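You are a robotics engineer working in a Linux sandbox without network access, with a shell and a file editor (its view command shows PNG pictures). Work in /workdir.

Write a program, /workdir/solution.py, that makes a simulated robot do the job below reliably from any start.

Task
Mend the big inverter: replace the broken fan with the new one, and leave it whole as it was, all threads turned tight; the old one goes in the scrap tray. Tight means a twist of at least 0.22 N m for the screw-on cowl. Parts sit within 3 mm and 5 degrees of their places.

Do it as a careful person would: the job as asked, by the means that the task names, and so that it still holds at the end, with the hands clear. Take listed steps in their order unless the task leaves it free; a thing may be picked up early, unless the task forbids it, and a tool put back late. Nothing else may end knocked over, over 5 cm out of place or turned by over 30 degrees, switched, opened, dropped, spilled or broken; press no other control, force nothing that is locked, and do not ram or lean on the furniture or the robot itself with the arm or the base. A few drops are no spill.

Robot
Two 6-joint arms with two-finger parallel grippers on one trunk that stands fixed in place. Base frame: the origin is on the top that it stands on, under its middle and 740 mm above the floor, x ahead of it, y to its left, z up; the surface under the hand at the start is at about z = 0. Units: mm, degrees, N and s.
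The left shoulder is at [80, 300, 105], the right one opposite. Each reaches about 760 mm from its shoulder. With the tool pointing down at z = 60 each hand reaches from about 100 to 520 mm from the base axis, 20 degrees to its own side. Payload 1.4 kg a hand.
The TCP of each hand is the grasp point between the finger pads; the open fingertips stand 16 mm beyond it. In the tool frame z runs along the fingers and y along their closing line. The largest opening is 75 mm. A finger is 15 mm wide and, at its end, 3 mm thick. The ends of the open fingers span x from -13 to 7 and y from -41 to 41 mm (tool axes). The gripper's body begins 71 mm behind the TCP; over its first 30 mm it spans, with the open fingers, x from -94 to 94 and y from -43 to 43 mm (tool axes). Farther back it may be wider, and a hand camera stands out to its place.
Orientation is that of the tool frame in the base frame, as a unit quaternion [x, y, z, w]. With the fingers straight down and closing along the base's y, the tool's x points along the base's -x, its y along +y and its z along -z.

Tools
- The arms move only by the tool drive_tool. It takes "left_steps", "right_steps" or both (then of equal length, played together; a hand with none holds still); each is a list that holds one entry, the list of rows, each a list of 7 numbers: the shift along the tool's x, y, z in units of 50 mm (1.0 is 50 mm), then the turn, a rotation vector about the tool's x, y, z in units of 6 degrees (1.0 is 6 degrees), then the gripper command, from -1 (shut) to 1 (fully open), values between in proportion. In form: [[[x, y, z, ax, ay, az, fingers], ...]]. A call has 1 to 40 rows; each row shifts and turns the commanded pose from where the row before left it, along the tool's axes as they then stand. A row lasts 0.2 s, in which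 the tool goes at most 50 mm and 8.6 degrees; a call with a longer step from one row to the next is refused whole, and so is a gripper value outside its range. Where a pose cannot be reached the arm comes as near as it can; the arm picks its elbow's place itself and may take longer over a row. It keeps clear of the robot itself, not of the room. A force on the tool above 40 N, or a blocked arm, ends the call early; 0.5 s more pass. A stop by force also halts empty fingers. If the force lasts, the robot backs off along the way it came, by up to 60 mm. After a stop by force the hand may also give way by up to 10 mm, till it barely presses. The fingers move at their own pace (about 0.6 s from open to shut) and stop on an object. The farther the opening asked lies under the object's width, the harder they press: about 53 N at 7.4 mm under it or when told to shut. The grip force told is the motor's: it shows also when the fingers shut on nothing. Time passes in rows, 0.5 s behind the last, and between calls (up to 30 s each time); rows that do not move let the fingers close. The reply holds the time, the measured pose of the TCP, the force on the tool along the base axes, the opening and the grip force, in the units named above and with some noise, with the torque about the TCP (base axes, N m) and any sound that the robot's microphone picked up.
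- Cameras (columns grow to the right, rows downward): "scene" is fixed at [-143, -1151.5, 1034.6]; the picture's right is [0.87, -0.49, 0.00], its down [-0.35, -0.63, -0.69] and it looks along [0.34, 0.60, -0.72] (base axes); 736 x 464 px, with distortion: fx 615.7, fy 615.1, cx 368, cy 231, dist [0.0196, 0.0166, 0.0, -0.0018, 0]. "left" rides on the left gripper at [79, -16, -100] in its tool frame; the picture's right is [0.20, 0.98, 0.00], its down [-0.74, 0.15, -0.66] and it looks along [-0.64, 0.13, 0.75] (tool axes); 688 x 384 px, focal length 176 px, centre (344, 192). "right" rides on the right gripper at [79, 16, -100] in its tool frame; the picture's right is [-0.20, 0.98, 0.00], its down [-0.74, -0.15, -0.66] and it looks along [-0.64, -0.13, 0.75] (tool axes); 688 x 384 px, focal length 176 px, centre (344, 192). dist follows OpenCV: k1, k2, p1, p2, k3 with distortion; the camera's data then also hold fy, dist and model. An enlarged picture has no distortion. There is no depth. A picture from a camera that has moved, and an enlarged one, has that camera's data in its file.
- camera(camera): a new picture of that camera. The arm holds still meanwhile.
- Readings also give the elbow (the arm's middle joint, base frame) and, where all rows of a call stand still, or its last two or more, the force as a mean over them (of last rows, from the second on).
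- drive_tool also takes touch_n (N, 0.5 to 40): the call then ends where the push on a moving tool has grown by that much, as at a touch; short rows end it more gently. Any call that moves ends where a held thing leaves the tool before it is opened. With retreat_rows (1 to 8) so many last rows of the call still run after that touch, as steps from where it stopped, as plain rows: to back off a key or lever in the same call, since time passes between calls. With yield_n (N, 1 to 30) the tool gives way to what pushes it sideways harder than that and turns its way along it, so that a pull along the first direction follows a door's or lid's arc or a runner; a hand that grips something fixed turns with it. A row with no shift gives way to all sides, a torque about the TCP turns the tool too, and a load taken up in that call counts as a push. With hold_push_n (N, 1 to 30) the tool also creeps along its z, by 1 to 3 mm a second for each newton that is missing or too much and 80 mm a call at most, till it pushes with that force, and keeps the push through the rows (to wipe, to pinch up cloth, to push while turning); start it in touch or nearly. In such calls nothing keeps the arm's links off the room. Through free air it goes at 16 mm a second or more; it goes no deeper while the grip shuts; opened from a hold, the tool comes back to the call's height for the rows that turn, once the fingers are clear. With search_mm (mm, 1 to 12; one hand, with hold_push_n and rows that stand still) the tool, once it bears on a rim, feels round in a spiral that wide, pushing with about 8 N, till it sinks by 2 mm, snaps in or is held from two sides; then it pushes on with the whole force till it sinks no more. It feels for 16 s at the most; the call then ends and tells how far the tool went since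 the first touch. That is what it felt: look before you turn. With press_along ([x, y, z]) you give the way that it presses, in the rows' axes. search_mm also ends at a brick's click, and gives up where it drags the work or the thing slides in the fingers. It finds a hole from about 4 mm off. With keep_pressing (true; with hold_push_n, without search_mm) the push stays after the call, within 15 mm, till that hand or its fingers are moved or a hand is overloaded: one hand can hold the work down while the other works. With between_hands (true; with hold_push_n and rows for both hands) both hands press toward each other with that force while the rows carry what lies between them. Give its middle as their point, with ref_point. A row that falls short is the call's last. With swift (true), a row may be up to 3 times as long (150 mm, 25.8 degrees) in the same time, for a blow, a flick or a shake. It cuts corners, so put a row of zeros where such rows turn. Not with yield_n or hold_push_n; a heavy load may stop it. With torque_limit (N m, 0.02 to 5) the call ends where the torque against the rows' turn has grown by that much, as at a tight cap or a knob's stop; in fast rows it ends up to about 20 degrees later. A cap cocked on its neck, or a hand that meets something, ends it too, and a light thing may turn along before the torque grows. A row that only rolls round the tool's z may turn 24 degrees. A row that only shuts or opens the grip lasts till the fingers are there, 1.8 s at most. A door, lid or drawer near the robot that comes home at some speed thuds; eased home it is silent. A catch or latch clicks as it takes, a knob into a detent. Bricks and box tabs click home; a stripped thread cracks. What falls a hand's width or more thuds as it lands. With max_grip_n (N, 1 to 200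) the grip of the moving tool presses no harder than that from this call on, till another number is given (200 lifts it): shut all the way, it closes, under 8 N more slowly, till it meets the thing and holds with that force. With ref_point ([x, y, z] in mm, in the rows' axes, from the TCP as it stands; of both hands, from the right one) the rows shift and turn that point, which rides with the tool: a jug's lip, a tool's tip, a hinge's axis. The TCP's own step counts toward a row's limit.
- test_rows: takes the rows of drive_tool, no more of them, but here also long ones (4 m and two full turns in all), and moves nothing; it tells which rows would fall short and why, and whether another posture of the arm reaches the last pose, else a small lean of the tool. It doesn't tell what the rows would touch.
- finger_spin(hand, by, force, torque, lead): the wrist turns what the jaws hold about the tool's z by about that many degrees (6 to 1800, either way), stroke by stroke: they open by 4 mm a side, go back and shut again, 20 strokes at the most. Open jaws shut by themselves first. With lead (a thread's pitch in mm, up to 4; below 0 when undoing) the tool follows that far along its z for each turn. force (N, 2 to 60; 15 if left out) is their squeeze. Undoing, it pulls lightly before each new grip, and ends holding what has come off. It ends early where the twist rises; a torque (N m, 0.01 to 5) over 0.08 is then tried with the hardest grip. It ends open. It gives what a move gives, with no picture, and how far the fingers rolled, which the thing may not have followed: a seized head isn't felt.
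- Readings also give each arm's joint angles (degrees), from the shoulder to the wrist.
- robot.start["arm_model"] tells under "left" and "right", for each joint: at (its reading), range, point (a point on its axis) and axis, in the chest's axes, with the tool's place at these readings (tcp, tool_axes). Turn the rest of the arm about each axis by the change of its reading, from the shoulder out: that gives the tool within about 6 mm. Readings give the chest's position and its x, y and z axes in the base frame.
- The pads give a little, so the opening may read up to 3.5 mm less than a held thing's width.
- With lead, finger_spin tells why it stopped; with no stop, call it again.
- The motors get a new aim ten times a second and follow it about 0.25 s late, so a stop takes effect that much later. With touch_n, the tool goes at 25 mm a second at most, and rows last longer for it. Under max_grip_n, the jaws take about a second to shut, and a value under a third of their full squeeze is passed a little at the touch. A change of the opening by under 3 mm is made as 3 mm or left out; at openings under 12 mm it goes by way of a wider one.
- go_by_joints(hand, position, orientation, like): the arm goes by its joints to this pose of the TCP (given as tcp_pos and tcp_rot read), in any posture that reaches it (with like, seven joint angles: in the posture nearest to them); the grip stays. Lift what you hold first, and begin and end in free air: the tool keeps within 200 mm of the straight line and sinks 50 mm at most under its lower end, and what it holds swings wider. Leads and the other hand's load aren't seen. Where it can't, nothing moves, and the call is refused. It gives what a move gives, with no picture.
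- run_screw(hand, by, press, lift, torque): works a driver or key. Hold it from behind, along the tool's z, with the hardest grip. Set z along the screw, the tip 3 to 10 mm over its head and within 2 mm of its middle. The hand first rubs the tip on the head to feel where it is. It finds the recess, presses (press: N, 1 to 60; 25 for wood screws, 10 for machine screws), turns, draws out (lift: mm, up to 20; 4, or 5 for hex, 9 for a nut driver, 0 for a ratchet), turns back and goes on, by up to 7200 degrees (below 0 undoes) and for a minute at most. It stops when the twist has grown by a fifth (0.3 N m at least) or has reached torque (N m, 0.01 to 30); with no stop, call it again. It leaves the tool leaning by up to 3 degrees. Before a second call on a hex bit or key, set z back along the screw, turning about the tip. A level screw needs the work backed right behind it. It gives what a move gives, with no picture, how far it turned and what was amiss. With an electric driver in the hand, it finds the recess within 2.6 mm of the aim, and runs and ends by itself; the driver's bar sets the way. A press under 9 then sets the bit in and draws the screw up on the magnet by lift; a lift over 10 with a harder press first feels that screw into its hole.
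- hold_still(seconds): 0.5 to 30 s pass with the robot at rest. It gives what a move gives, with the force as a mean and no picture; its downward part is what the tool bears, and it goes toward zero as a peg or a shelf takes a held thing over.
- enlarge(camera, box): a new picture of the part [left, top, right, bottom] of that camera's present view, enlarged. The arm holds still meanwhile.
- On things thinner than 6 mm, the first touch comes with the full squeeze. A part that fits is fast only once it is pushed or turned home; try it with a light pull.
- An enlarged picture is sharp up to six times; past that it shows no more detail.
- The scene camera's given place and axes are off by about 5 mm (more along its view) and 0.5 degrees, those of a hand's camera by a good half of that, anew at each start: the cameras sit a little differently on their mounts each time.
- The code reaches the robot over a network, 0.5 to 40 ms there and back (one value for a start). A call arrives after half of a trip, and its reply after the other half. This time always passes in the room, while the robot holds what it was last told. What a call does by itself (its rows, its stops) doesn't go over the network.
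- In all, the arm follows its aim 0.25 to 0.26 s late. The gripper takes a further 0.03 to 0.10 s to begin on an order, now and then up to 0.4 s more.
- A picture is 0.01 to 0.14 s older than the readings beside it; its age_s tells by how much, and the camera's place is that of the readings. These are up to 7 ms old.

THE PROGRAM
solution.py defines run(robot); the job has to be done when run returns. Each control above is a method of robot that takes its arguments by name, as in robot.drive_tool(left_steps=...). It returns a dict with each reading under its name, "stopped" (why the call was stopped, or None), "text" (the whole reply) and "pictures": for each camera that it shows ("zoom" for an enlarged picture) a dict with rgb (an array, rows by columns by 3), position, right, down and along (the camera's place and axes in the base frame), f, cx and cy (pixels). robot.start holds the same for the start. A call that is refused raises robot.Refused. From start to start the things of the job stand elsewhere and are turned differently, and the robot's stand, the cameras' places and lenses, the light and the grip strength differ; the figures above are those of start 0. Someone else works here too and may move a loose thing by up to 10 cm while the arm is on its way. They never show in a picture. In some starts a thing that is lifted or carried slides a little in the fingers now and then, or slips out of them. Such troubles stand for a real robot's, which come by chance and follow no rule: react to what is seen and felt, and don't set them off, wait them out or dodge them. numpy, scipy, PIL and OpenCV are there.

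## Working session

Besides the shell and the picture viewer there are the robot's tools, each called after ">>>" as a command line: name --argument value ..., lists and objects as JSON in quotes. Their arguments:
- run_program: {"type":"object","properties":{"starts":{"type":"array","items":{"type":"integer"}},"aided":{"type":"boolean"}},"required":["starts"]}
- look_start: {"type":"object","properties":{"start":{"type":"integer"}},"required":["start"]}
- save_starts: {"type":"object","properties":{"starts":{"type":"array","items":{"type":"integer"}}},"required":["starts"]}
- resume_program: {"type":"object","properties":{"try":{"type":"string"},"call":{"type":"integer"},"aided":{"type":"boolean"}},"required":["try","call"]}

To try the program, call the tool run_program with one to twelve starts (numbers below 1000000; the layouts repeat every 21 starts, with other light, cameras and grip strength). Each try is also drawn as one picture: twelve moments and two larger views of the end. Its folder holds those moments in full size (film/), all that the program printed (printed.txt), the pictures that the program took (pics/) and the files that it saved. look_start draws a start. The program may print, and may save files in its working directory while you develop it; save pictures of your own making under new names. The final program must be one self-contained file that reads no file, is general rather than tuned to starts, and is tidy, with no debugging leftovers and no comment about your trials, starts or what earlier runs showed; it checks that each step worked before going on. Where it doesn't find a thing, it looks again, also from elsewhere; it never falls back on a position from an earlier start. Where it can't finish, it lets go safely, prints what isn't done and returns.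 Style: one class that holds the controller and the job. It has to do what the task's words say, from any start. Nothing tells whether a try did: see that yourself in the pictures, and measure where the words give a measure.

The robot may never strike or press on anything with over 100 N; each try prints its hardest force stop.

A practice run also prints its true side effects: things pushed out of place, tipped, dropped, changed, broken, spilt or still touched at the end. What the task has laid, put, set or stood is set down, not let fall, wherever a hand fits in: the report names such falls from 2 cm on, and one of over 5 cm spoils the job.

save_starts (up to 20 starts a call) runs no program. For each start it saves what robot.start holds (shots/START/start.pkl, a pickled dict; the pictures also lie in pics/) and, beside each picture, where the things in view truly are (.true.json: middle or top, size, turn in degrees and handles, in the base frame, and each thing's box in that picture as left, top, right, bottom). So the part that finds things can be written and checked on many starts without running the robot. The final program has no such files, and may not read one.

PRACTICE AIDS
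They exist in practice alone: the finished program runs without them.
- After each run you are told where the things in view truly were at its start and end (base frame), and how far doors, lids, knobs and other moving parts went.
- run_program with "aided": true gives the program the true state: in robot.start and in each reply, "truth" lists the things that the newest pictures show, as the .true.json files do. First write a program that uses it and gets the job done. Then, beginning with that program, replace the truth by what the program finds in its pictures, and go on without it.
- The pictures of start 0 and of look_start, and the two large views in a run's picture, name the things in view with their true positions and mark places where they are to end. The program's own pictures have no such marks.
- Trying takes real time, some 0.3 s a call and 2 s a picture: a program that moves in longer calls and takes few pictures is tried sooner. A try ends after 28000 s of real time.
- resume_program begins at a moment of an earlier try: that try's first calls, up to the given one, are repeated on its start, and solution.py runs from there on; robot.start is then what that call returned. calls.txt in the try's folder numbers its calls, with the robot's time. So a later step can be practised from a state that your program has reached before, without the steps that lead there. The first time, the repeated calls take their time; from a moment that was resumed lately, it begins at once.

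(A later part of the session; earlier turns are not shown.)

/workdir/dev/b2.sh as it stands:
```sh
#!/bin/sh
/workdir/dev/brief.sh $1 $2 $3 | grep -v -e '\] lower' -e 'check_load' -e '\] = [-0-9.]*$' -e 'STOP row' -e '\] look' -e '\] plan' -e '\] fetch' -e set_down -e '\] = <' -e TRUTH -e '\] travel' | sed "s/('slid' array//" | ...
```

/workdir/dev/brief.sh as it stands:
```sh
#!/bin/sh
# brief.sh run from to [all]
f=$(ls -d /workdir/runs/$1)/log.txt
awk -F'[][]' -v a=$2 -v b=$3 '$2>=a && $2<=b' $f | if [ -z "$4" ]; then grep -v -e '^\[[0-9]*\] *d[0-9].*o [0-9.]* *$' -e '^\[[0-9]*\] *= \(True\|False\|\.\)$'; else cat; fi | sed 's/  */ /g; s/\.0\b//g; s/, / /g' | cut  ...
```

```bash
cd /workdir; cat dev/mont.py; d=runs/037_start93/pics; ls $d | grep png | sed -n 36,48p | tr '\n' ' '; python3 dev/mont.py 3 500 $d/160_zoom.png $d/169_right.png $d/173_zoom.png $d/178_zoom.png $d/184_zoom.png $d/196_zoom.png $d/203_zoom.png $d/223_zoom.png $d/227_zoom.png
```

```text
import sys,cv2,numpy as np
def mont(files,out,cols=2,w=736):
    L=[]
    for f in files:
        im=cv2.imread(f) if isinstance(f,str) else f
        h=int(round(w*0.627))
        sc=min(w/im.shape[1],h/im.shape[0])
        im=cv2.resize(im,None,fx=sc,fy=sc,interpolation=cv2.INTER_AREA if sc<1 else cv2.INTER_CUBIC)
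        c=np.zeros((h,w,3),np.uint8); c[:min(h,im.shape[0]),:min(w,im.shape[1])]=im[:h,:w]
        if isinstance(f,str): cv2.putText(c,'/'.join(f.split('/')[-3:])[-40:],(4,h-5),0,.45,(0,255,0),1)
        L.append(c)
    while len(L)%cols: L.append(np.zeros_like(L[0]))
    cv2.imwrite(out,np.vstack([np.hstack(L[i:i+cols]) for i in range(0,len(L),cols)]))
if __name__=='__main__':
    cols=int(sys.argv[1]); w=int(sys.argv[2])
    mont(sys.argv[3:],'/workdir/pics/a.png',cols,w)
148_zoom.png 160_zoom.png 169_right.png 173_zoom.png 178_zoom.png 184_zoom.png 196_zoom.png 203_zoom.png 223_zoom.png 227_zoom.png 228_zoom.png 234_zoom.png 244_zoom.png 
```

View /workdir/pics/a.png

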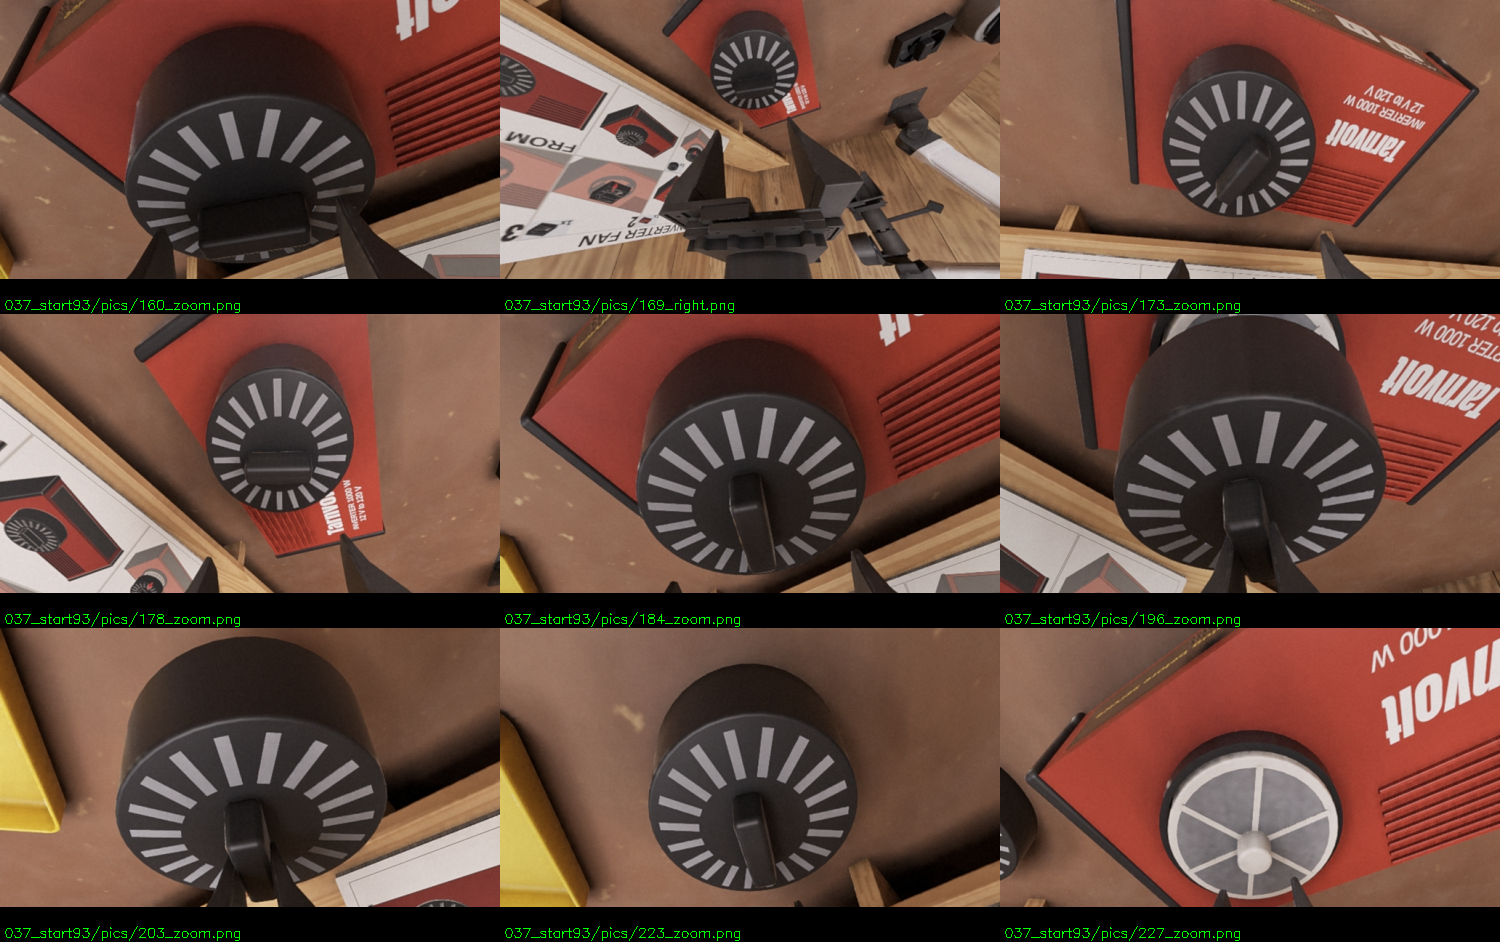

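```bash
cd /workdir; dev/b2.sh 037_start98 140 260 175 | head -70
```

```text
[143] t21 cowl FAIL truth ([121 -167 37] 147)
[143] study cowl [ 348. -200. 88.]
[143] approach right <348 -200 243 y19.2 l12>
[148] t22 cowl OK [ 364. -193.5 61.8] lean 173 axis [-0.1 0.1 -1. ] truth ([121 -167 37] 147)
[148] approach right <348 -200 243 y69.2 l12>
[152] t23 cowl OK [ 369.3 -180.7 61.4] lean 138 axis [ 0.4 0.6 -0.7] truth ([121 -166 37] 147)
[153] study cowl [ 132. -140. 0.]
[153] approach right <132 -140 155 y65.8 l12>
[158] t24 cowl FAIL truth ([121 -166 37] 147)
[158] approach right <132 -140 155 y115.8 l12>
[162] t25 cowl OK [ 121.8 -161. 41.4] lean 148 axis [-0.3 -0.4 -0.9] truth ([121 -166 37] 147)
[162] approach right <125.2 -156.9 155 y14.5 l12>
[166] t26 cowl OK [ 124.1 -162.7 39.8] lean 148 axis [-0.3 -0.4 -0.8] truth ([121 -166 37] 148)
[166] PRINT Setback: the cowl slipped out of the hand.
[166] = (right grip(w4 c35 phi155) <134.5 -38.2 62.2 y150 l24>)
[167] approach right <105.3 -104.9 62.3 y31.2 l13> [10.5 13.4 27.1]
[173] t27 cowl OK [ 122.9 -163.6 40.9] lean 147 axis [-0.3 -0.4 -0.8] truth ([121 -166 37] 148)
[179] clasp right cowl grip(w4 c35 phi155)
[183] v28 cowl FAIL <142.5 -133.5 125.2 y97.6 l11.7> 0.00 0 ([-10.6 0.  -18.6 0.  -20.  -0. ])) truth ([125 -156] 10 177 149)
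[183] approach right <83.8 -39.2 79 y87 l12.4> [ 0. 0. 72.]
[189] v29 cowl FAIL <139.6 -29 151.7 y147.1 l11.9> 0.00 0 ([-10.6 0.  -18.6 0.  -20.  -0. ])) truth ([127 -51] 44 -126 156)
[189] put right <134.5 -38.2 62.2 y150 l24>
[206] t30 cowl OK [123.6 -61. 35.7] lean 179 axis [ 0. 0. -1.] truth ([122 -65 32] 180)
[206] = (right grip(w4 c25 phi180) <238.9 -446 62.2 y90 l24>)
[207] approach right <75.5 -39.2 74 y64.8 l1> [-0.1 -0.6 32. ]
[212] t31 cowl OK [124.1 -60.4 36. ] lean 179 axis [-0. 0. -1.] truth ([122 -65 32] 180)
[212] search cowl (0 88)
[213] study cowl [124.2 -60.5 0. ]
[213] approach right <124.2 -60.5 155 y75 l12>
[218] t32 cowl OK [124.2 -59.7 36.3] lean 179 axis [-0. 0. -1.] truth ([122 -65 32] 180)
[218] approach right <124.3 -59.9 155 y124.9 l12>
[222] t33 cowl OK [122.8 -61.1 37. ] lean 179 axis [-0. 0. -1.] truth ([122 -65 32] 180)
[222] = (right grip(w4 c25 phi180) <238.9 -446 62.2 y90 l24>)
[223] approach right <108 -112.4 74.6 y163.1 l1.3> [ 0.5 -0.5 32. ]
[228] t34 cowl OK [123.3 -60. 36.5] lean 179 axis [-0. 0. -1.] truth ([122 -65 32] 180)
[234] clasp right cowl grip(w4 c25 phi180)
[238] v35 cowl FAIL <112.9 -55.6 130.6 y-78.8 l21.1> 0.00 0 ([-10.9 0.  -17.9 -0.  -20.  0. ])) truth ([116 -60] 42 -119 179)
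[238] approach right <265.7 -400 57.7 y-32.4 l24.3> [ 0. 0. 72.]
[243] v36 cowl FAIL <252.2 -449.1 148.3 y90.2 l13.9> 0.00 0 ([-10.9 0.  -17.9 -0.  -20.  0. ])) truth ([235 -449] 44 49 167)
[243] put right <238.9 -446 62.2 y90 l24>
[246] d1 <264.7 -399.8 127.8 y-32.3 l19.1> e [-0.9 0.4 -2.2 0.4 0.1 -0.1] F [5.1 -1.7 0.2] Tz -0.04 o 2 ['right hand out of reach approached as far as the arm can: row 1 (row 
```

```bash
cd /workdir; dev/b2.sh 037_start101 160 290 175 | head -60
```

```text
[160] v31 cowl OK <355 -185.9 132.3 y154.3 l1.8> 0.85 97 ([ 1.7 0.4 2.1 -0.4 0.8 -0.5])) truth ([352 -186] 130 -24 2)
[160] approach right <178.8 -89.8 68.3 y59.5 l21.2> [ 0. 0. 72.]
[162] find_fallen right
[164] search cowl
[165] study cowl [ 242.2 -107.1 0. ]
[165] approach right <242.2 -107.1 155 y46.6 l12>
[170] t32 cowl FAIL truth ([136 -90 32] 155)
[170] approach right <242.2 -107.1 155 y96.6 l12>
[174] t33 cowl FAIL truth ([136 -90 32] 155)
[174] study cowl [152. -68. 0.]
[174] approach right <152 -68 155 y68.3 l12>
[178] t34 cowl OK [139.5 -85.2 31.2] lean 155 axis [-0.3 -0.2 -0.9] truth ([136 -90 32] 155)
[178] approach right <142.9 -82.8 155 y117.9 l12>
[182] t35 cowl OK [137.8 -87.6 32.1] lean 155 axis [-0.3 -0.3 -0.9] truth ([136 -90 32] 155)
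[182] PRINT Setback: the cowl slipped out of the hand.
[182] = (right grip(w4 c35 phi155) <180 71.5 62.2 y0 l24>)
[183] approach right <192.9 -109.3 58.4 y57.8 l9.8> [10.8 8.1 29. ]
[188] t36 cowl OK [138.5 -85.3 32.9] lean 155 axis [-0.4 -0.2 -0.9] truth ([136 -90 32] 155)
[194] clasp right cowl grip(w4 c35 phi155)
[198] v37 cowl FAIL <160.2 -70.8 120.5 y28.7 l9.3> 0.00 0 ([-10.2 -0.  -18.4 -0.  -20.  0. ])) truth ([141 -87] 20 126 156)
[198] approach right <203.1 29.3 85.1 y36.8 l24> [ 0. 0. 72.]
[203] v38 cowl FAIL <180 81.4 158.5 y3.6 l21.5> 0.00 0 ([-10.2 -0.  -18.4 -0.  -20.  0. ])) truth ([176 64] 60 96 164)
[203] put right <180 71.5 62.2 y0 l24>
[225] t39 cowl OK [177.1 46.3 36.4] lean 179 axis [ 0. 0. -1.] truth ([172 42 32] 180)
[225] = (right grip(w4 c35 phi155) <180 71.5 62.2 y0 l24>)
[226] approach right <222.1 18 73.5 y62.9 l25.5> [-0.2 -0.2 32. ]
[233] t40 cowl OK [176.1 46.9 34.4] lean 179 axis [-0. 0. -1.] truth ([172 42 32] 180)
[233] search cowl (0 88)
[234] study cowl [176.1 46.8 0. ]
[234] approach right <176.1 46.8 155 y71.5 l12>
[241] t41 cowl OK [177. 46.7 34.2] lean 179 axis [ 0. 0. -1.] truth ([172 42 32] 180)
[241] approach right <177 46.6 155 y121.3 l12>
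[246] t42 cowl OK [175. 44.2 34.9] lean 180 axis [-0. 0. -1.] truth ([172 42 32] 180)
[246] = (right grip(w4 c35 phi155) <184.5 70.3 62.2 y150 l24>)
[247] approach right <217.8 12.5 71.9 y58.1 l25.1> [ 0. -0.1 32. ]
[252] t43 cowl OK [177.6 48.8 33.8] lean 179 axis [-0. 0. -1.] truth ([172 42 32] 180)
[258] clasp right cowl grip(w4 c35 phi155)
[262] v44 cowl FAIL <179.3 48.3 128.4 y148.2 l20.3> 0.00 0 ([-10.8 -0.  -18.3 -0.  -20.  -0. ])) truth ([175 45] 39 94 180)
[262] approach right <229.5 42.3 68.8 y60 l1.2> [ 0. 0. 72.]
[267] v45 cowl FAIL <189 77.2 155 y149.9 l0.6> 0.00 0 ([-10.8 -0.  -18.3 -0.  -20.  -0. ])) truth ([175 59] 44 97 159)
[267] put right <184.5 70.3 62.2 y150 l24>
[284] t46 cowl OK [189.2 49.8 35.8] lean 155 axis [-0.4 -0. -0.9] truth ([186 47 32] 155)
[284] = (right grip(w4 c35 phi155) <184.5 70.3 62.2 y150 l24>)
[285] approach right <242.1 16.9 53.8 y49.2 l19.9> [13.5 1.5 29. ]
[289] t47 cowl OK [189.9 52.7 32.5] lean 154 axis [-0.4 -0. -0.9] truth ([186 47 32] 155)
```

```bash
cd /workdir; cat dev/plans.py | head -40; cat dev/rt.py; grep -n "rests\|sides" src/part1.py; dev/b2.sh 037_start98 260 530 150 | grep -e '= (right' -e '= (left' -e PRINT -e ' put ' -e ' t[0-9]* cowl' | head -60
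```

```text
import sys,pickle,json,glob,time; sys.path.insert(0,'/workdir/dev')
from ov import *
def mk(s):
    m=Mender(Record(start=pickle.load(open(f'/workdir/shots/{s}/start.pkl','rb')))); T={}
    for f in glob.glob(f'/workdir/shots/{s}/pics/*.true.json')+glob.glob(f'/workdir/shots/{s}/*.true.json'):
        d=json.load(open(f))
        for t in (d if isinstance(d,list) else d.get('things',d)): T[t['name']]=t
    c=T['screw-on cowl']['centre']; m.poses['inverter']=upright(*c[:2],0,T['big inverter']['yaw'])
    m.main=m.arms[int(c[1]<0)]
    for n in('new fan','tray'): t=T[TN.get(n,n)]; m.poses[n]=upright(*t['centre'][:2],0,t['yaw'])
    for a in m.arms: a.lag=np.zeros(6)
    return m
if __name__=='__main__':
  for s in range(21):
    m=mk(s); out=[str(s)]; t0=time.time()
    for n in('cowl','filter'):
        m.poses[n]=m.poses['inverter']@shift(0,0,MODELS[n].seat); sp=m.free_spots(n); g,i=m.choose(m.main,n,sp,7,m.poses[n],usual_grips(MODELS[n])) or (None,None)
        if g is None: out.append(n+' NONE'); continue
        m.poses[n]=sp[i][0]; out.append(f'{n} {sp[i][0][0,3]:.0f},{sp[i][0][1,3]:.0f}')
    m.poses['old fan']=m.poses['inverter']@shift(0,0,55)
    for n,goals in(('old fan',m.tray_places()),('new fan',m.seats('new fan',[(0,0),(180,0)]))):
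        try:
            a,g,stop=m.plan(n,goals); out.append(f'| {n} {"main" if a is m.main else "OTHER"} tilt{180-lean(g.pose):.0f} {"" if stop is None else "via %.0f,%.0f"%tuple(stop[:2,3])}')
        except RuntimeError as e: out.append(str(e))
    print(*out,f'{time.time()-t0:.1f}s')
import sys,os; os.environ['OMP_NUM_THREADS']='1'; os.environ['OPENBLAS_NUM_THREADS']='1'; sys.path.insert(0,'/workdir/dev')
from plans import *
ATT={'cowl':[(155,0),(90,None),(180,0)],'filter':[(180,0),(157,None)],'new fan':[(90,0),(90,90),(146,90),(127,0),(-1,None)]}
def job(a):
    s,name,k,seed=a; rng=np.random.default_rng(seed); m=mk(s); m.main.calibrated=True; mod=MODELS[name]; tilt,roll=ATT[name][k]; neck=m.poses['inverter'][:3,3]
    m.poses.pop(name,None); pts=np.vstack([p.corners for p in mod.solids])
    if name=='cowl' and tilt==155: roll=90
    for _ in range(3000):
        R=turn(rng.uniform(0,360)*Z)@turn((tilt if tilt>0 else rng.uniform(20,100))*Y)@turn((rng.uniform(0,360) if roll is None else roll)*Z)
        if tilt<0: p=frame(neck+[0,0,90+lean(R)*.08]-R[:3,2]*12.5)@R; break
        p=frame(neck+[*rng.uniform(-260,260,2),-placed(R,pts)[:,2].min()])@R
        if m.clearance(placed(p,pts),m.things()+m.furniture(m.main))>5 and 170<m.distance(m.main,p)<480 and p[0,3]>100 and not m.on_inverter(middle_of(mod,p),20): break
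    m.poses[name]=p; m.fallen={name}; out=[]; t0=time.time(); d=m.distance(m.main,p)
    for _ in range(5):
        try: arm,g,stop=m.plan(name,m.free_spots(name))
        except RuntimeError: return name,k,0,f'{s}/{seed} r{d:.0f} '+' '.join(out)+' NOGRIP',time.time()-t0
        out.append(f'w{g.width}>{0 if stop is None else lean(stop):.0f}')
        if stop is None or lean(stop)<45: return name,k,1,' '.join(out),time.time()-t0
        m.poses[name]=stop
    return name,k,0,f'{s}/{seed} '+' '.join(out),time.time()-t0
if __name__=='__main__':
    from multiprocessing import Pool; from collections import Counter
    N=int(sys.argv[1]); jobs=[(i*2%21,n,k,i*100+k) for n in (sys.argv[2:] or ATT) for k in range(len(ATT[n])) for i in range(N)]
    with Pool(2) as P: res=P.map(job,jobs,1)
    for key in sorted({r[:2] for r in res}):
        R=[r for r in res if r[:2]==key]; print(key[0],ATT[key[0]][key[1]],sum(r[2] for r in R),'/',len(R),f'max {max(r[4] for r in R):.0f}s',dict(Counter(r[3] for r in R if r[2])),[r[3][:34] for r in R if not r[2]][:4])
148:def cup_form(radius, top, yaws, rests, marks, *edges):
151:    Turned over, it lies on its handle and on its rim at one of the rests.
158:                  turns=range(0, 360, 6), sides=range(0, 360, 30), half=radius, hollow=True, rests=grid([156], rests),
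171:                  yaws=np.arange(0, 90, 15), turns=range(0, 360, 90), sides=range(0, 360, 90), half=30, hollow=False,
172:                  rests=[*grid([90], range(0, 360, 90)), *grid([127], (0, 180)), *grid([146], (90, 270))])
221:def finger_points(opening, sides=(1, -1)):
222:    depth, back, out, side = grid(np.linspace(0, 1, 5), (0, 0.5, 1), (0, 1), sides).T
302:    """Where the samples fall in the picture, and the unit steps across to their lighter sides."""
369:    """Places, best first, where a patch of the thing's hue and size stands out on all sides."""
[266] t37 cowl OK [ 222. -440.5 34.5] lean 155 axis [-0.3 0.3 -0.9] truth ([225 -440 32] 155)
[266] = (right grip(w4 c35 phi155) <130 -37 62.2 y180 l24>)
[272] t38 cowl OK [ 224. -439.7 35.4] lean 155 axis [-0.3 0.3 -0.9] truth ([225 -440 32] 155)
[278] t39 cowl OK [ 226. -441.5 32.8] lean 155 axis [-0.3 0.3 -0.9] truth ([225 -440 32] 155)
[282] t40 cowl OK [ 224.6 -440. 36. ] lean 156 axis [-0.3 0.3 -0.9] truth ([225 -440 32] 155)
[282] = (right grip(w44 c25 phi90) <175.9 96.9 20.6 y-58.2 l22>)
[283] = (right grip(w4 c35 phi155) <134.5 -38.2 62.2 y150 l24>)
[290] t41 cowl OK [ 221.3 -441.4 32.9] lean 156 axis [-0.3 0.3 -0.9] truth ([225 -440 32] 155)
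[307] put right <134.5 -38.2 62.2 y150 l24>
[324] t44 cowl OK [119.7 -57.8 36.7] lean 179 axis [ 0. 0. -1.] truth ([119 -62 32] 180)
[324] = (right grip(w4 c25 phi180) <238.9 -446 62.2 y90 l24>)
[329] t45 cowl OK [120.7 -56.7 35.3] lean 178 axis [-0. 0. -1.] truth ([119 -62 32] 180)
[345] put right <238.9 -446 62.2 y90 l24>
[368] t48 cowl OK [ 203.1 -451.1 38. ] lean 156 axis [-0.2 0.4 -0.9] truth ([206 -451 32] 155)
[368] = (right grip(w4 c35 phi155) <130 -37 62.2 y180 l24>)
[373] t49 cowl OK [ 204.9 -452.2 33.7] lean 156 axis [-0.2 0.4 -0.9] truth ([206 -451 32] 155)
[389] put right <130 -37 62.2 y180 l24>
[406] t52 cowl OK [142. -48.4 37.6] lean 156 axis [-0.3 -0.3 -0.9] truth ([140 -53 32] 155)
[406] = (right grip(w44 c25 phi90) <180 41.4 31.5 y90 l35>)
[407] = (right grip(w44 c25 phi90) <175.9 96.9 20.3 y150 l22>)
[408] = (right grip(w4 c35 phi155) <130 -37 62.2 y180 l24>)
[414] t53 cowl OK [141. -48.3 35.9] lean 156 axis [-0.3 -0.3 -0.9] truth ([140 -53 32] 155)
[430] put right <130 -37 62.2 y180 l24>
[447] t56 cowl OK [130.5 -62.3 35.6] lean 179 axis [ 0. 0. -1.] truth ([128 -66 32] 180)
[447] PRINT Setback: the cowl could not be set aside.
[447] = (right grip(w4 c25 phi180) <238.9 -446 62.2 y90 l24>)
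[453] t57 cowl OK [129.8 -61.1 36.5] lean 179 axis [-0. 0. -1.] truth ([128 -66 32] 180)
[470] put right <238.9 -446 62.2 y90 l24>
[491] t60 cowl OK [ 227.5 -449.5 36.5] lean 154 axis [-0.4 0.1 -0.9] truth ([230 -449 32] 155)
[491] = (right grip(w44 c25 phi90) <180 41.4 31.1 y180 l35>)
[492] = (right grip(w4 c35 phi155) <130 -37 62.2 y180 l24>)
[497] t61 cowl OK [ 230.4 -449.1 33.9] lean 154 axis [-0.4 0.1 -0.9] truth ([230 -449 32] 155)
[503] t62 cowl OK [ 229.3 -450.1 34.9] lean 154 axis [-0.4 0.1 -0.9] truth ([230 -449 32] 155)
[507] t63 cowl OK [ 229.1 -448.9 35.2] lean 153 axis [-0.4 0.1 -0.9] truth ([230 -449 32] 155)
[507] = (right grip(w44 c25 phi90) <173.7 43.1 31.5 y-120 l35>)
[508] = (right grip(w44 c25 phi90) <175.9 96.9 20.6 y-120 l22>)
[514] t64 cowl OK [ 240.7 -450.4 53.3] lean 24 axis [ 0.4 -0.1 0.9] truth ([230 -449 32] 155)
[524] PRINT Setback: no room to set the cowl down.
[524] PRINT Setback: no room to set the cowl down.
[525] PRINT Setback: no room to set the cowl down.
[525] PRINT Setback: no room to set the cowl down.
[525] PRINT Setback: no room to set the cowl down.
[525] PRINT Not done (no room to set the cowl down): take the cowl off take the filter out scrap the old fan fit the new fan put the filter back screw
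[525] PRINT Setback: no room to set the cowl down.
[525] PRINT Setback: no room to set the cowl down.
[525] PRINT Setback: no room to set the cowl down.
```

```bash
cd /workdir; sed -n 100,260p src/part1.py; cat src/part2.py
```

```text
    start, end = np.array(start, float), np.array(end, float)
    return np.array([[start + (end - start) * (i + 0.5) / count, (end - start) / length(end - start), lighter, *faces]
                     for i in range(count)])


def tinted(tint, *edges):
    """Edges with a sixth row: the weights of red, green and blue by which one side is lighter (0: either)."""
    edges = np.vstack(edges)
    return np.concatenate([edges, np.tile(tint, (len(edges), 1, 1))], axis=1)


def spun(count, *edges):
    """Edges repeated evenly round z."""
    return np.vstack([np.vstack(edges) @ turn(360 * i / count * Z)[:3, :3].T for i in range(count)])


def circle(radius, z, lighter, face=Z, count=48):
    return spun(count, edge((radius, -1, z), (radius, 1, z), lighter, (face, face)))


def outline(half_x, half_y, z, outward, facing=0, step=4, corner=2):
    """A rectangle, lighter outside (outward 1) or inside (-1), of walls that face the camera (1) or not (-1)."""
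    return spun(2, *[edge(out * side - along * (half - corner) + z * Z, out * side + along * (half - corner) + z * Z,
                          outward * out, (facing * out if facing else Z, Z), round(2 * (half - corner) / step))
                     for out, side, along, half in ((X, half_x, Y, half_y), (Y, half_y, X, half_x))])


def silhouette(half, height, outward):
    """The outline of a square box against what lies behind it."""
    uprights = [edge((half, side * half, 2), (half, side * half, height - 2), outward * side * Y, (X, -side * Y), 7)
                for side in (1, -1)]
    return np.vstack([outline(half, half, height, outward, -1), outline(half, half, 0, outward, 1), spun(4, *uprights)])


def stripes(count, inner, outer, half_width, z, samples):
    return spun(count, *[edge((inner, side * half_width, z), (outer, side * half_width, z), -side * Y, count=samples)
                         for side in (1, -1)])


def box_lines(half_x, half_y, low, high, step=1):
    """The twelve edges of a box, each as its own set of samples."""
    lines = [((x, -half_y, z), (x, half_y, z)) for x in (-half_x, half_x) for z in (low, high)]
    lines += [((-half_x, y, z), (half_x, y, z)) for y in (-half_y, half_y) for z in (low, high)]
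    lines += [((x, y, low), (x, y, high)) for x in (-half_x, half_x) for y in (-half_y, half_y)]
    return [edge(start, end, (1, 1, 1), (ZERO, ZERO), round(length(np.subtract(end, start))))[2:-2:step]
            for start, end in lines]


def cup_form(radius, top, yaws, rests, marks, *edges):
    """A cup with its mouth down, as it looks from any side; the marks tell how it is turned.

    Turned over, it lies on its handle and on its rim at one of the rests.
    """
    flanks = [edge((radius, 0, 2), (radius, 0, top - 2), X, (turn(-side * Z)[:3, 0], -turn(side * Z)[:3, 0]), top // 5)
              for side in (3.2, -3.2)]
    rings = [circle(radius, 0, X, ZERO, 64), circle(radius - 4, 0, X, -Z, 64), circle(radius - 4, top - 4, X, -Z),
             circle(radius - 0.6, top - 0.6, X, ZERO, 64)]
    return Record(edges=tinted(ZERO, spun(72, *flanks), *rings, *edges), marks=tinted(ZERO, *marks), yaws=yaws,
                  turns=range(0, 360, 6), sides=range(0, 360, 30), half=radius, hollow=True, rests=grid([156], rests),
                  solids=[drum([radius], (top - 4, top)), *wall(radius - 3, radius, (0, top))])


PALE, BLUE, BROWN = (0, 0.5, 0.5), (0, 0, 1), (1.3, 0, -0.9)
RED, YELLOW, NEUTRAL = (1, -0.5, -0.5), (0.2, 0.8, -1), (-1, 0, 1)


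def fan_model(hue, tones, *edges):
    hole, bar = circle(27.9, 25, X), (17.7, 5.7, 25, 40.7)
    solids = [block((-30, 30), (-30, 30), (0, 25)), block((-18, 18), (-6, 6), (25, 41))]
    form = Record(edges=tinted(ZERO, *box_lines(30, 30, 0, 25, 4), hole, circle(27.9, 0, X, -Z)), solids=solids[:1],
                  marks=tinted(ZERO, *box_lines(*bar, 3), spun(2, edge((-26, 2.5, 0), (26, 2.5, 0), Y, (-Z, -Z), 14))),
                  yaws=np.arange(0, 90, 15), turns=range(0, 360, 90), sides=range(0, 360, 90), half=30, hollow=False,
                  rests=[*grid([90], range(0, 360, 90)), *grid([127], (0, 180)), *grid([146], (90, 270))])
    return Record(
        top=25, height=41, radius=34, span=42, period=180, likeness=90, hue=hue, tones=tones, bar=box_lines(*bar),
        edges=np.vstack([tinted(PALE, hole[abs(hole[:, 0, 1]) > 8]), *edges]), solids=solids, form=form,
        entry=86, seat=55, rest=57, hold=35.5, widths=(12, 36), grips=range(0, 360, 90), rise=50)


def inverter_model():
    body = [block((-178, -31), (-78, 78), (0, 85)), block((31, 88), (-78, 78), (0, 85)),
            block((-31, 31), (31, 78), (0, 85)), block((-31, 31), (-78, -31), (0, 85))]
    lid = outline(125, 75.6, 85, -1, 0, 10)
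    lid[:, 0, 0] -= 45
    edges = tinted(RED, lid, outline(35, 35, 85, 1), circle(50.3, 98, X, -X, 96), circle(50.3, 85, X, X, 96))
    return Record(top=85, radius=70, span=62, period=360, likeness=360, hue=None, bar=[], edges=edges,
                  solids=body + wall(46.7, 50.3, (85, 98)))


MODELS = {
    "inverter": inverter_model(),
    "cowl": Record(
        top=44, height=64, radius=55, span=55, period=180, likeness=18, hue=NEUTRAL, tones=(0, 1),
        bar=box_lines(23.7, 6.7, 44, 63.7),
        edges=tinted(PALE, stripes(20, 31.5, 48.5, 2.25, 44, 3), circle(30, 44, X, Z, 20), circle(50, 44, -X, Z, 20)),
        solids=[drum([55], (0, 44)), block((-24, 24), (-7, 7), (44, 64))],
        form=cup_form(55, 44, (0, 6, 12), (90, 270), box_lines(23.7, 6.7, 44, 63.7, 2),
                      stripes(20, 31.5, 48.5, 2.25, 44, 3)),
        entry=98, seat=86, rest=92, hold=55.5, widths=(14, 48), grips=range(0, 360, 90), rise=42),
    "filter": Record(
        top=19, height=34, radius=45, span=45, period=60, likeness=60, hue=(-0.6, 0, 1), tones=(0.75, 9), bar=[],
        edges=tinted(PALE, stripes(6, 11, 39, 1.6, 19.8, 6), circle(40.9, 19, X), circle(45.1, 19, -X, -X)),
        solids=[drum([45], (0, 19)), drum([9], (19, 34))],
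        form=cup_form(45, 19, (0, 15, 30, 45), range(0, 360, 90), [circle(9, 34, X, ZERO, 16)],
                      stripes(6, 11, 39, 1.6, 19.8, 5), circle(41, 19, X)),
        entry=98, seat=85, rest=85, hold=30, widths=(17, 17), grips=range(0, 360, 30), rise=36),
    "old fan": fan_model(NEUTRAL, (0.3, 9), tinted(BLUE, silhouette(30, 25, -1))),
    "new fan": fan_model((-1.5, 0, 1), (0, 1), tinted(BROWN, silhouette(30, 25, 1)),
                         tinted(PALE, outline(30, 30, 24.6, -1, 1))),
    "tray": Record(
        top=30, radius=60, span=90, period=180, likeness=180, hue=(0, 1, -1), bar=[],
        edges=tinted(YELLOW, outline(70, 60, 30, -1, -1, 6, 10), outline(68, 58, 1, -1, 1, 6, 10)),
        solids=[block((-68, 68), (-58, 58), (1, 4))] + [block((s * 66, s * 68), (-58, 58), (1, 30)) for s in (1, -1)]
        + [block((-68, 68), (s * 56, s * 58), (1, 30)) for s in (1, -1)]),
}


def middle_of(model, pose):
    return pose[:3, 3] + model.top / 2 * pose[:3, 2]


def finger_points(opening, sides=(1, -1)):
    depth, back, out, side = grid(np.linspace(0, 1, 5), (0, 0.5, 1), (0, 1), sides).T
    return np.c_[5 - back * (12.5 + 63.5 * depth), side * (opening / 2 + out * (3.5 + 20.5 * depth)), 17 - 75 * depth]


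def finger_solids(opening):
    return [solid(finger_points(opening, [side])) for side in (1, -1)]


def finger_shape(opening, camera_side):
    """The outlines of the far and the near fingertip, as the hand's camera sees them."""
    outlines = {-1: [(-25.1, 0.6, -5.1), (-7.2, 0.8, 16.6), (4.6, 1.05, 16.8), (4.7, 2.75, 16.8), (3.9, 6, 4.3),
                     (2.95, 9.05, -7.4)],
                1: [(-24.8, 0.75, -4.9), (-5.75, 0.65, 17.6), (4.1, 1.5, 16.45), (4.15, 3.2, 16.45), (3.8, 5.85, 4.25),
                    (2.75, 8.55, -7.5)]}
    edges = []
    for nearness, corners in outlines.items():
        side = nearness * camera_side
        corners = (np.array(corners) + (0, opening / 2, 0)) * (1, side, 1)
        lighter = (-side * Y, -side * Y, Z, side * Y, side * Y)
        for start, end, way, count in zip(corners, corners[1:], lighter, (10, 4, 2, 6, 6)):
            edges.append(edge(start + 0.1 * (end - start), end - 0.1 * (end - start), way, (-Z, -Z), count))
    return Record(edges=tinted((1, 0, 0), *edges), solids=[])


def camera_pose(picture):
    axes = Rotation.from_matrix(np.array([picture["right"], picture["down"], picture["along"]]).T).as_matrix()
    return frame(picture["position"], axes)


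def view_of(picture, pose):
    return Record(rgb=np.asarray(picture["rgb"], np.float32), pose=pose, dist=picture.get("dist"),
                  focal=np.array([picture["f"], picture.get("fy", picture["f"])]),
                  centre=np.array([picture["cx"], picture["cy"]]))


def project(view, points):
    local = (points - view.pose[:3, 3]) @ view.pose[:3, :3]
    flat = local[..., :2] / np.maximum(local[..., 2:], 1)
    if view.dist is not None:


FLIP = turn(180 * Y)


def arm_lengths(model, chest):
    """The arm's base and link vectors, read off its model at the posture with the tool straight down."""
    joints, pose, points = (0, 1, 3, 4, 5, 6), np.eye(4), []
    for joint, angle in zip(joints, (0, 0, 90, 90, 90, 0)):
        point, axis = np.array(model["point"][joint]), np.array(model["axis"][joint])
        points.append(placed(pose, point[None])[0])
        pose = pose @ frame(point) @ turn(axis / length(axis) * (angle - model["at"][joint])) @ frame(-point)
    tcp = placed(pose, np.array([model["tcp"]]))[0]
    base, wrist = points[0] * (1, 1, 0), np.r_[points[5][:2], points[4][2]]
    links = np.diff([base, *points[1:4], wrist], axis=0) * (1, 0, 1)
    limits = np.array(model["range"], float)[list(joints)]
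    limits[0], limits[2, 0] = np.array([-1, 1]) * abs(limits[0]).min(), 26
    return Record(base=base + chest, links=links, offset=(tcp - wrist) * (-1, 0, -1), limits=limits)


def skeleton(build, joints):
    """The places of the base, the shoulder, the elbow and the two wrist joints, for rows of joint angles."""
    q = np.atleast_2d(joints)
    pitches = np.cumsum(np.c_[np.zeros(len(q)), q[:, 1:4] - (0, 90, 90)], axis=1)
    links = [Rotation.from_euler("ZY", np.c_[q[:, 0], pitch], degrees=True).apply(link)
             for pitch, link in zip(pitches.T, build.links)]
    return build.base + np.cumsum([np.zeros((len(q), 3)), *links], axis=0)


def forward(build, joints):
    """The tool's poses for rows of joint angles."""
    q = np.atleast_2d(joints)
    axes = (Rotation.from_euler("ZY", np.c_[q[:, 0], q[:, 1:4].sum(1) - 180], degrees=True)
            * Rotation.from_euler("XZ", np.c_[90 - q[:, 4], -q[:, 5]], degrees=True)).as_matrix() @ FLIP[:3, :3]
    poses = np.tile(np.eye(4), (len(q), 1, 1))
    poses[:, :3, :3], poses[:, :3, 3] = axes, skeleton(build, q)[-1] + axes @ build.offset
    return poses


def backward(build, poses):
    """Rows of joint angles for the tool's poses; an arm that is too short is left stretched."""
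    poses = np.reshape(poses, (-1, 4, 4))
    wrist = poses[:, :3, 3] - poses[:, :3, :3] @ build.offset - build.base
    swing = np.degrees(np.arctan2(wrist[:, 1], wrist[:, 0]))
    local = Rotation.from_rotvec(np.outer(-swing, Z), degrees=True).as_matrix() @ poses[:, :3, :3] @ FLIP[:3, :3]
    pitch = np.arctan2(local[:, 0, 2], local[:, 2, 2])
    side = np.degrees(np.arcsin(np.clip(local[:, 1, 2], -1, 1)))
    roll = np.degrees(np.arctan2(local[:, 1, 0], local[:, 1, 1]))
    shoulder, upper, fore, hand = build.links @ (1, 0, -1j)
    span = length(wrist[:, :2]) - 1j * wrist[:, 2] - shoulder - hand * np.exp(1j * pitch)
    bend = np.arccos(np.clip((abs(span) ** 2 - abs(upper) ** 2 - abs(fore) ** 2) / (2 * abs(upper * fore)), -1, 1))
    elbow = bend - np.angle(fore / upper)
    lift = np.angle(span / (upper + fore * np.exp(1j * elbow)))
    lift, elbow, pitch = np.degrees([lift, elbow, pitch])
    return np.c_[swing, lift, elbow + 90, pitch - lift - elbow + 90, 90 + side, -roll]
```

```bash
cd /workdir; for r in "282 283" "406 408" "491 492" "507 525"; do dev/brief.sh 037_start98 $r | grep -v TRUTH | cut -c1-230 | head -24; echo; done; grep -h "test " runs/037_start*/log.txt | sed -E 's/.*\(row [0-9]+: //; s/short by.*//' | sort | uniq -c
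```

```text
[282] t40 cowl OK [ 224.6 -440. 36. ] lean 156 axis [-0.3 0.3 -0.9] truth ([225 -440 32] 155)
[282] plan cowl .
[282] = (right grip(w44 c25 phi90) <175.9 96.9 20.6 y-58.2 l22>)
[283] approach right <173.1 -467.1 54.5 y-91.4 l73.7> [-28.1 -14.8 4.1]
[283] plan cowl .
[283] = (right grip(w4 c35 phi155) <134.5 -38.2 62.2 y150 l24>)

[406] t52 cowl OK [142. -48.4 37.6] lean 156 axis [-0.3 -0.3 -0.9] truth ([140 -53 32] 155)
[406] fetch cowl .
[406] plan cowl .
[406] = (right grip(w44 c25 phi90) <180 41.4 31.5 y90 l35>)
[407] approach right <93.9 -68.8 69.1 y138.2 l65.9> [-27.9 -10.5 11.5]
[407] plan cowl .
[407] = (right grip(w44 c25 phi90) <175.9 96.9 20.3 y150 l22>)
[408] approach right <165.8 -100 59.9 y-4.6 l70.9> [ 13.3 -28.4 6.2]
[408] plan cowl .
[408] = (right grip(w4 c35 phi155) <130 -37 62.2 y180 l24>)

[491] t60 cowl OK [ 227.5 -449.5 36.5] lean 154 axis [-0.4 0.1 -0.9] truth ([230 -449 32] 155)
[491] fetch cowl .
[491] plan cowl .
[491] = (right grip(w44 c25 phi90) <180 41.4 31.1 y180 l35>)
[492] approach right <188.4 -488.5 62.5 y-74.8 l67.7> [-21.7 -22. 8.3]
[492] plan cowl .
[492] = (right grip(w4 c35 phi155) <130 -37 62.2 y180 l24>)

[507] t63 cowl OK [ 229.1 -448.9 35.2] lean 153 axis [-0.4 0.1 -0.9] truth ([230 -449 32] 155)
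[507] plan cowl .
[507] = (right grip(w44 c25 phi90) <173.7 43.1 31.5 y-120 l35>)
[508] approach right <180.1 -445.5 71.3 y-77 l66.1> [-28.1 4.5 14.5]
[508] plan cowl .
[508] = (right grip(w44 c25 phi90) <175.9 96.9 20.6 y-120 l22>)
[509] approach right <181.6 -468.1 68.3 y-95.1 l63.2> [-27. -11.8 12.3]
[513] look right cowl 22
[514] t64 cowl OK [ 240.7 -450.4 53.3] lean 24 axis [ 0.4 -0.1 0.9] truth ([230 -449 32] 155)
[514] v65 cowl FAIL <213 -465.3 25 y-104.3 l22.9> 0.24 29 truth ([230 -449] -20 -103 155)
[515] lower right <181.6 -468.1 68.3 y-95.1 l63.2>
[520] = -0.16
[520] clasp right cowl grip(w44 c25 phi90)
[523] check_load right
[524] v66 cowl FAIL <228.6 -485.6 107.3 y0.9 l26.8> 0.00 0 ('slid' array([-28.8 -0.  -13.  0.  -20.  0. ])) truth ([230 -457] 16 -103 155)
[524] = <175.9 96.9 20.6 y-120 l22>
[524] set_down right <175.9 96.9 20.6 y-120 l22>
[524] approach right <155 54.9 63.2 y173.4 l70.2> [ 0. 0. 72.]
[524] approach right <152.8 55 60.5 y175.3 l68.1> [ 0. 0. 72.]
[524] approach right <152.8 10.7 79.4 y175.9 l55.2> [ 0. 0. 72.]
[524] approach right <158.2 10.5 83.6 y170.9 l58.7> [ 0. 0. 72.]
[524] approach right <158.2 -39.5 83.6 y170.9 l58.7> [ 0. 0. 72.]
[524] approach right <152.8 -39.3 79.4 y175.9 l55.2> [ 0. 0. 72.]
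[524] approach right <132.9 49 63.2 y-156.6 l70.2> [ 0. 0. 72.]

      2 joint 4 at its end (1 is at the shoulder); 
     12 the arm would meet the other arm; 
     16 the arm would meet the robot's body; 
```

```bash
cd /workdir; dev/b2.sh 037_start101 284 670 150 | grep -e '= (right' -e '= (left' -e PRINT -e ' put ' -e ' t[0-9]* cowl' -e test | head -60
```

```text
[284] t46 cowl OK [189.2 49.8 35.8] lean 155 axis [-0.4 -0. -0.9] truth ([186 47 32] 155)
[284] = (right grip(w4 c35 phi155) <184.5 70.3 62.2 y150 l24>)
[289] t47 cowl OK [189.9 52.7 32.5] lean 154 axis [-0.4 -0. -0.9] truth ([186 47 32] 155)
[304] put right <184.5 70.3 62.2 y150 l24>
[325] t50 cowl OK [170.7 46.6 35.6] lean 179 axis [-0. 0. -1.] truth ([167 44 32] 180)
[325] = (right grip(w4 c35 phi155) <180 71.5 62.2 y180 l24>)
[330] t51 cowl OK [172.6 50.2 33.8] lean 179 axis [-0. 0. -1.] truth ([167 44 32] 180)
[335] t52 cowl OK [171.5 45.6 35.2] lean 180 axis [-0. -0. -1.] truth ([167 44 32] 180)
[339] t53 cowl OK [170.6 46.7 34. ] lean 180 axis [ 0. 0. -1.] truth ([167 44 32] 180)
[339] = (right grip(w4 c35 phi155) <180 71.5 62.2 y0 l24>)
[345] t54 cowl OK [170.4 49.6 34.8] lean 179 axis [ 0. 0. -1.] truth ([167 44 32] 180)
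[360] put right <180 71.5 62.2 y0 l24>
[379] t57 cowl OK [179.4 40.1 35.2] lean 179 axis [ 0. 0. -1.] truth ([175 38 32] 180)
[379] = (right grip(w4 c35 phi155) <180 71.5 62.2 y0 l24>)
[385] t58 cowl OK [180.1 44.5 34.5] lean 179 axis [-0. 0. -1.] truth ([175 38 32] 180)
[403] put right <180 71.5 62.2 y0 l24>
[424] t61 cowl OK [196.7 38.8 36. ] lean 155 axis [-0.3 0.2 -0.9] truth ([192 36 32] 155)
[424] = (right grip(w4 c35 phi155) <180 71.5 62.2 y0 l24>)
[432] t62 cowl OK [197.1 40.9 33.3] lean 154 axis [-0.4 0.2 -0.9] truth ([192 36 32] 155)
[438] t63 cowl OK [196.7 38.2 34.5] lean 155 axis [-0.3 0.2 -0.9] truth ([192 36 32] 155)
[442] t64 cowl OK [195. 38.6 33.2] lean 155 axis [-0.3 0.2 -0.9] truth ([192 36 32] 155)
[442] = (right grip(w4 c35 phi155) <184.5 70.3 62.2 y-30 l24>)
[448] t65 cowl OK [198.3 39.9 33.2] lean 155 axis [-0.3 0.2 -0.9] truth ([192 36 32] 155)
[464] put right <184.5 70.3 62.2 y-30 l24>
[484] t68 cowl OK [180.1 49.8 36.3] lean 179 axis [ 0. 0. -1.] truth ([175 46 32] 180)
[484] PRINT Setback: the cowl could not be set aside.
[484] = (right grip(w4 c35 phi155) <180 71.5 62.2 y0 l24>)
[490] t69 cowl OK [180.5 52. 34.3] lean 179 axis [-0. 0. -1.] truth ([175 46 32] 180)
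[496] t70 cowl OK [178.2 47. 33.5] lean 180 axis [-0. -0. -1.] truth ([175 46 32] 180)
[499] t71 cowl OK [178.6 49.8 33.5] lean 179 axis [-0. 0. -1.] truth ([175 46 32] 180)
[499] = (right grip(w4 c35 phi155) <180 71.5 62.2 y0 l24>)
[507] t72 cowl OK [178.2 51.4 33. ] lean 179 axis [-0. 0. -1.] truth ([175 46 32] 180)
[523] put right <180 71.5 62.2 y0 l24>
[541] t75 cowl OK [180.3 44.3 34.4] lean 179 axis [ 0. 0. -1.] truth ([176 41 32] 180)
[541] = (right grip(w4 c35 phi155) <180 71.5 62.2 y0 l24>)
[546] t76 cowl OK [182.7 47.2 32.8] lean 179 axis [ 0. 0. -1.] truth ([176 41 32] 180)
[554] t77 cowl OK [181. 45.1 33.9] lean 179 axis [ 0. 0. -1.] truth ([176 41 32] 180)
[558] t78 cowl OK [180.2 44. 34. ] lean 179 axis [-0. 0. -1.] truth ([176 41 32] 180)
[558] = (right grip(w4 c35 phi155) <184.5 70.3 62.2 y150 l24>)
[564] t79 cowl OK [183.1 48.2 33.3] lean 179 axis [-0. 0. -1.] truth ([176 41 32] 180)
[581] put right <184.5 70.3 62.2 y150 l24>
[599] t82 cowl OK [181.1 46.6 36.7] lean 179 axis [ 0. 0. -1.] truth ([177 43 32] 180)
[599] = (right grip(w4 c35 phi155) <184.5 70.3 62.2 y150 l24>)
[605] t83 cowl OK [183.6 49.3 34.1] lean 179 axis [ 0. 0. -1.] truth ([177 43 32] 180)
[611] t84 cowl OK [180.5 45.6 33.5] lean 180 axis [ 0. 0. -1.] truth ([177 43 32] 180)
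[614] t85 cowl OK [180.7 47.2 33.2] lean 179 axis [-0. 0. -1.] truth ([177 43 32] 180)
[614] = (right grip(w4 c35 phi155) <180 71.5 62.2 y0 l24>)
[622] t86 cowl OK [179.5 47.8 34.6] lean 179 axis [-0. 0. -1.] truth ([177 43 32] 180)
[639] put right <180 71.5 62.2 y0 l24>
[658] t89 cowl OK [181.8 59.5 36.2] lean 155 axis [ 0.2 -0.4 -0.9] truth ([178 56 32] 155)
[658] = (right grip(w44 c25 phi90) <225.9 55.4 20.3 y-30 l22>)
[661] PRINT Not done: dev time limit
```

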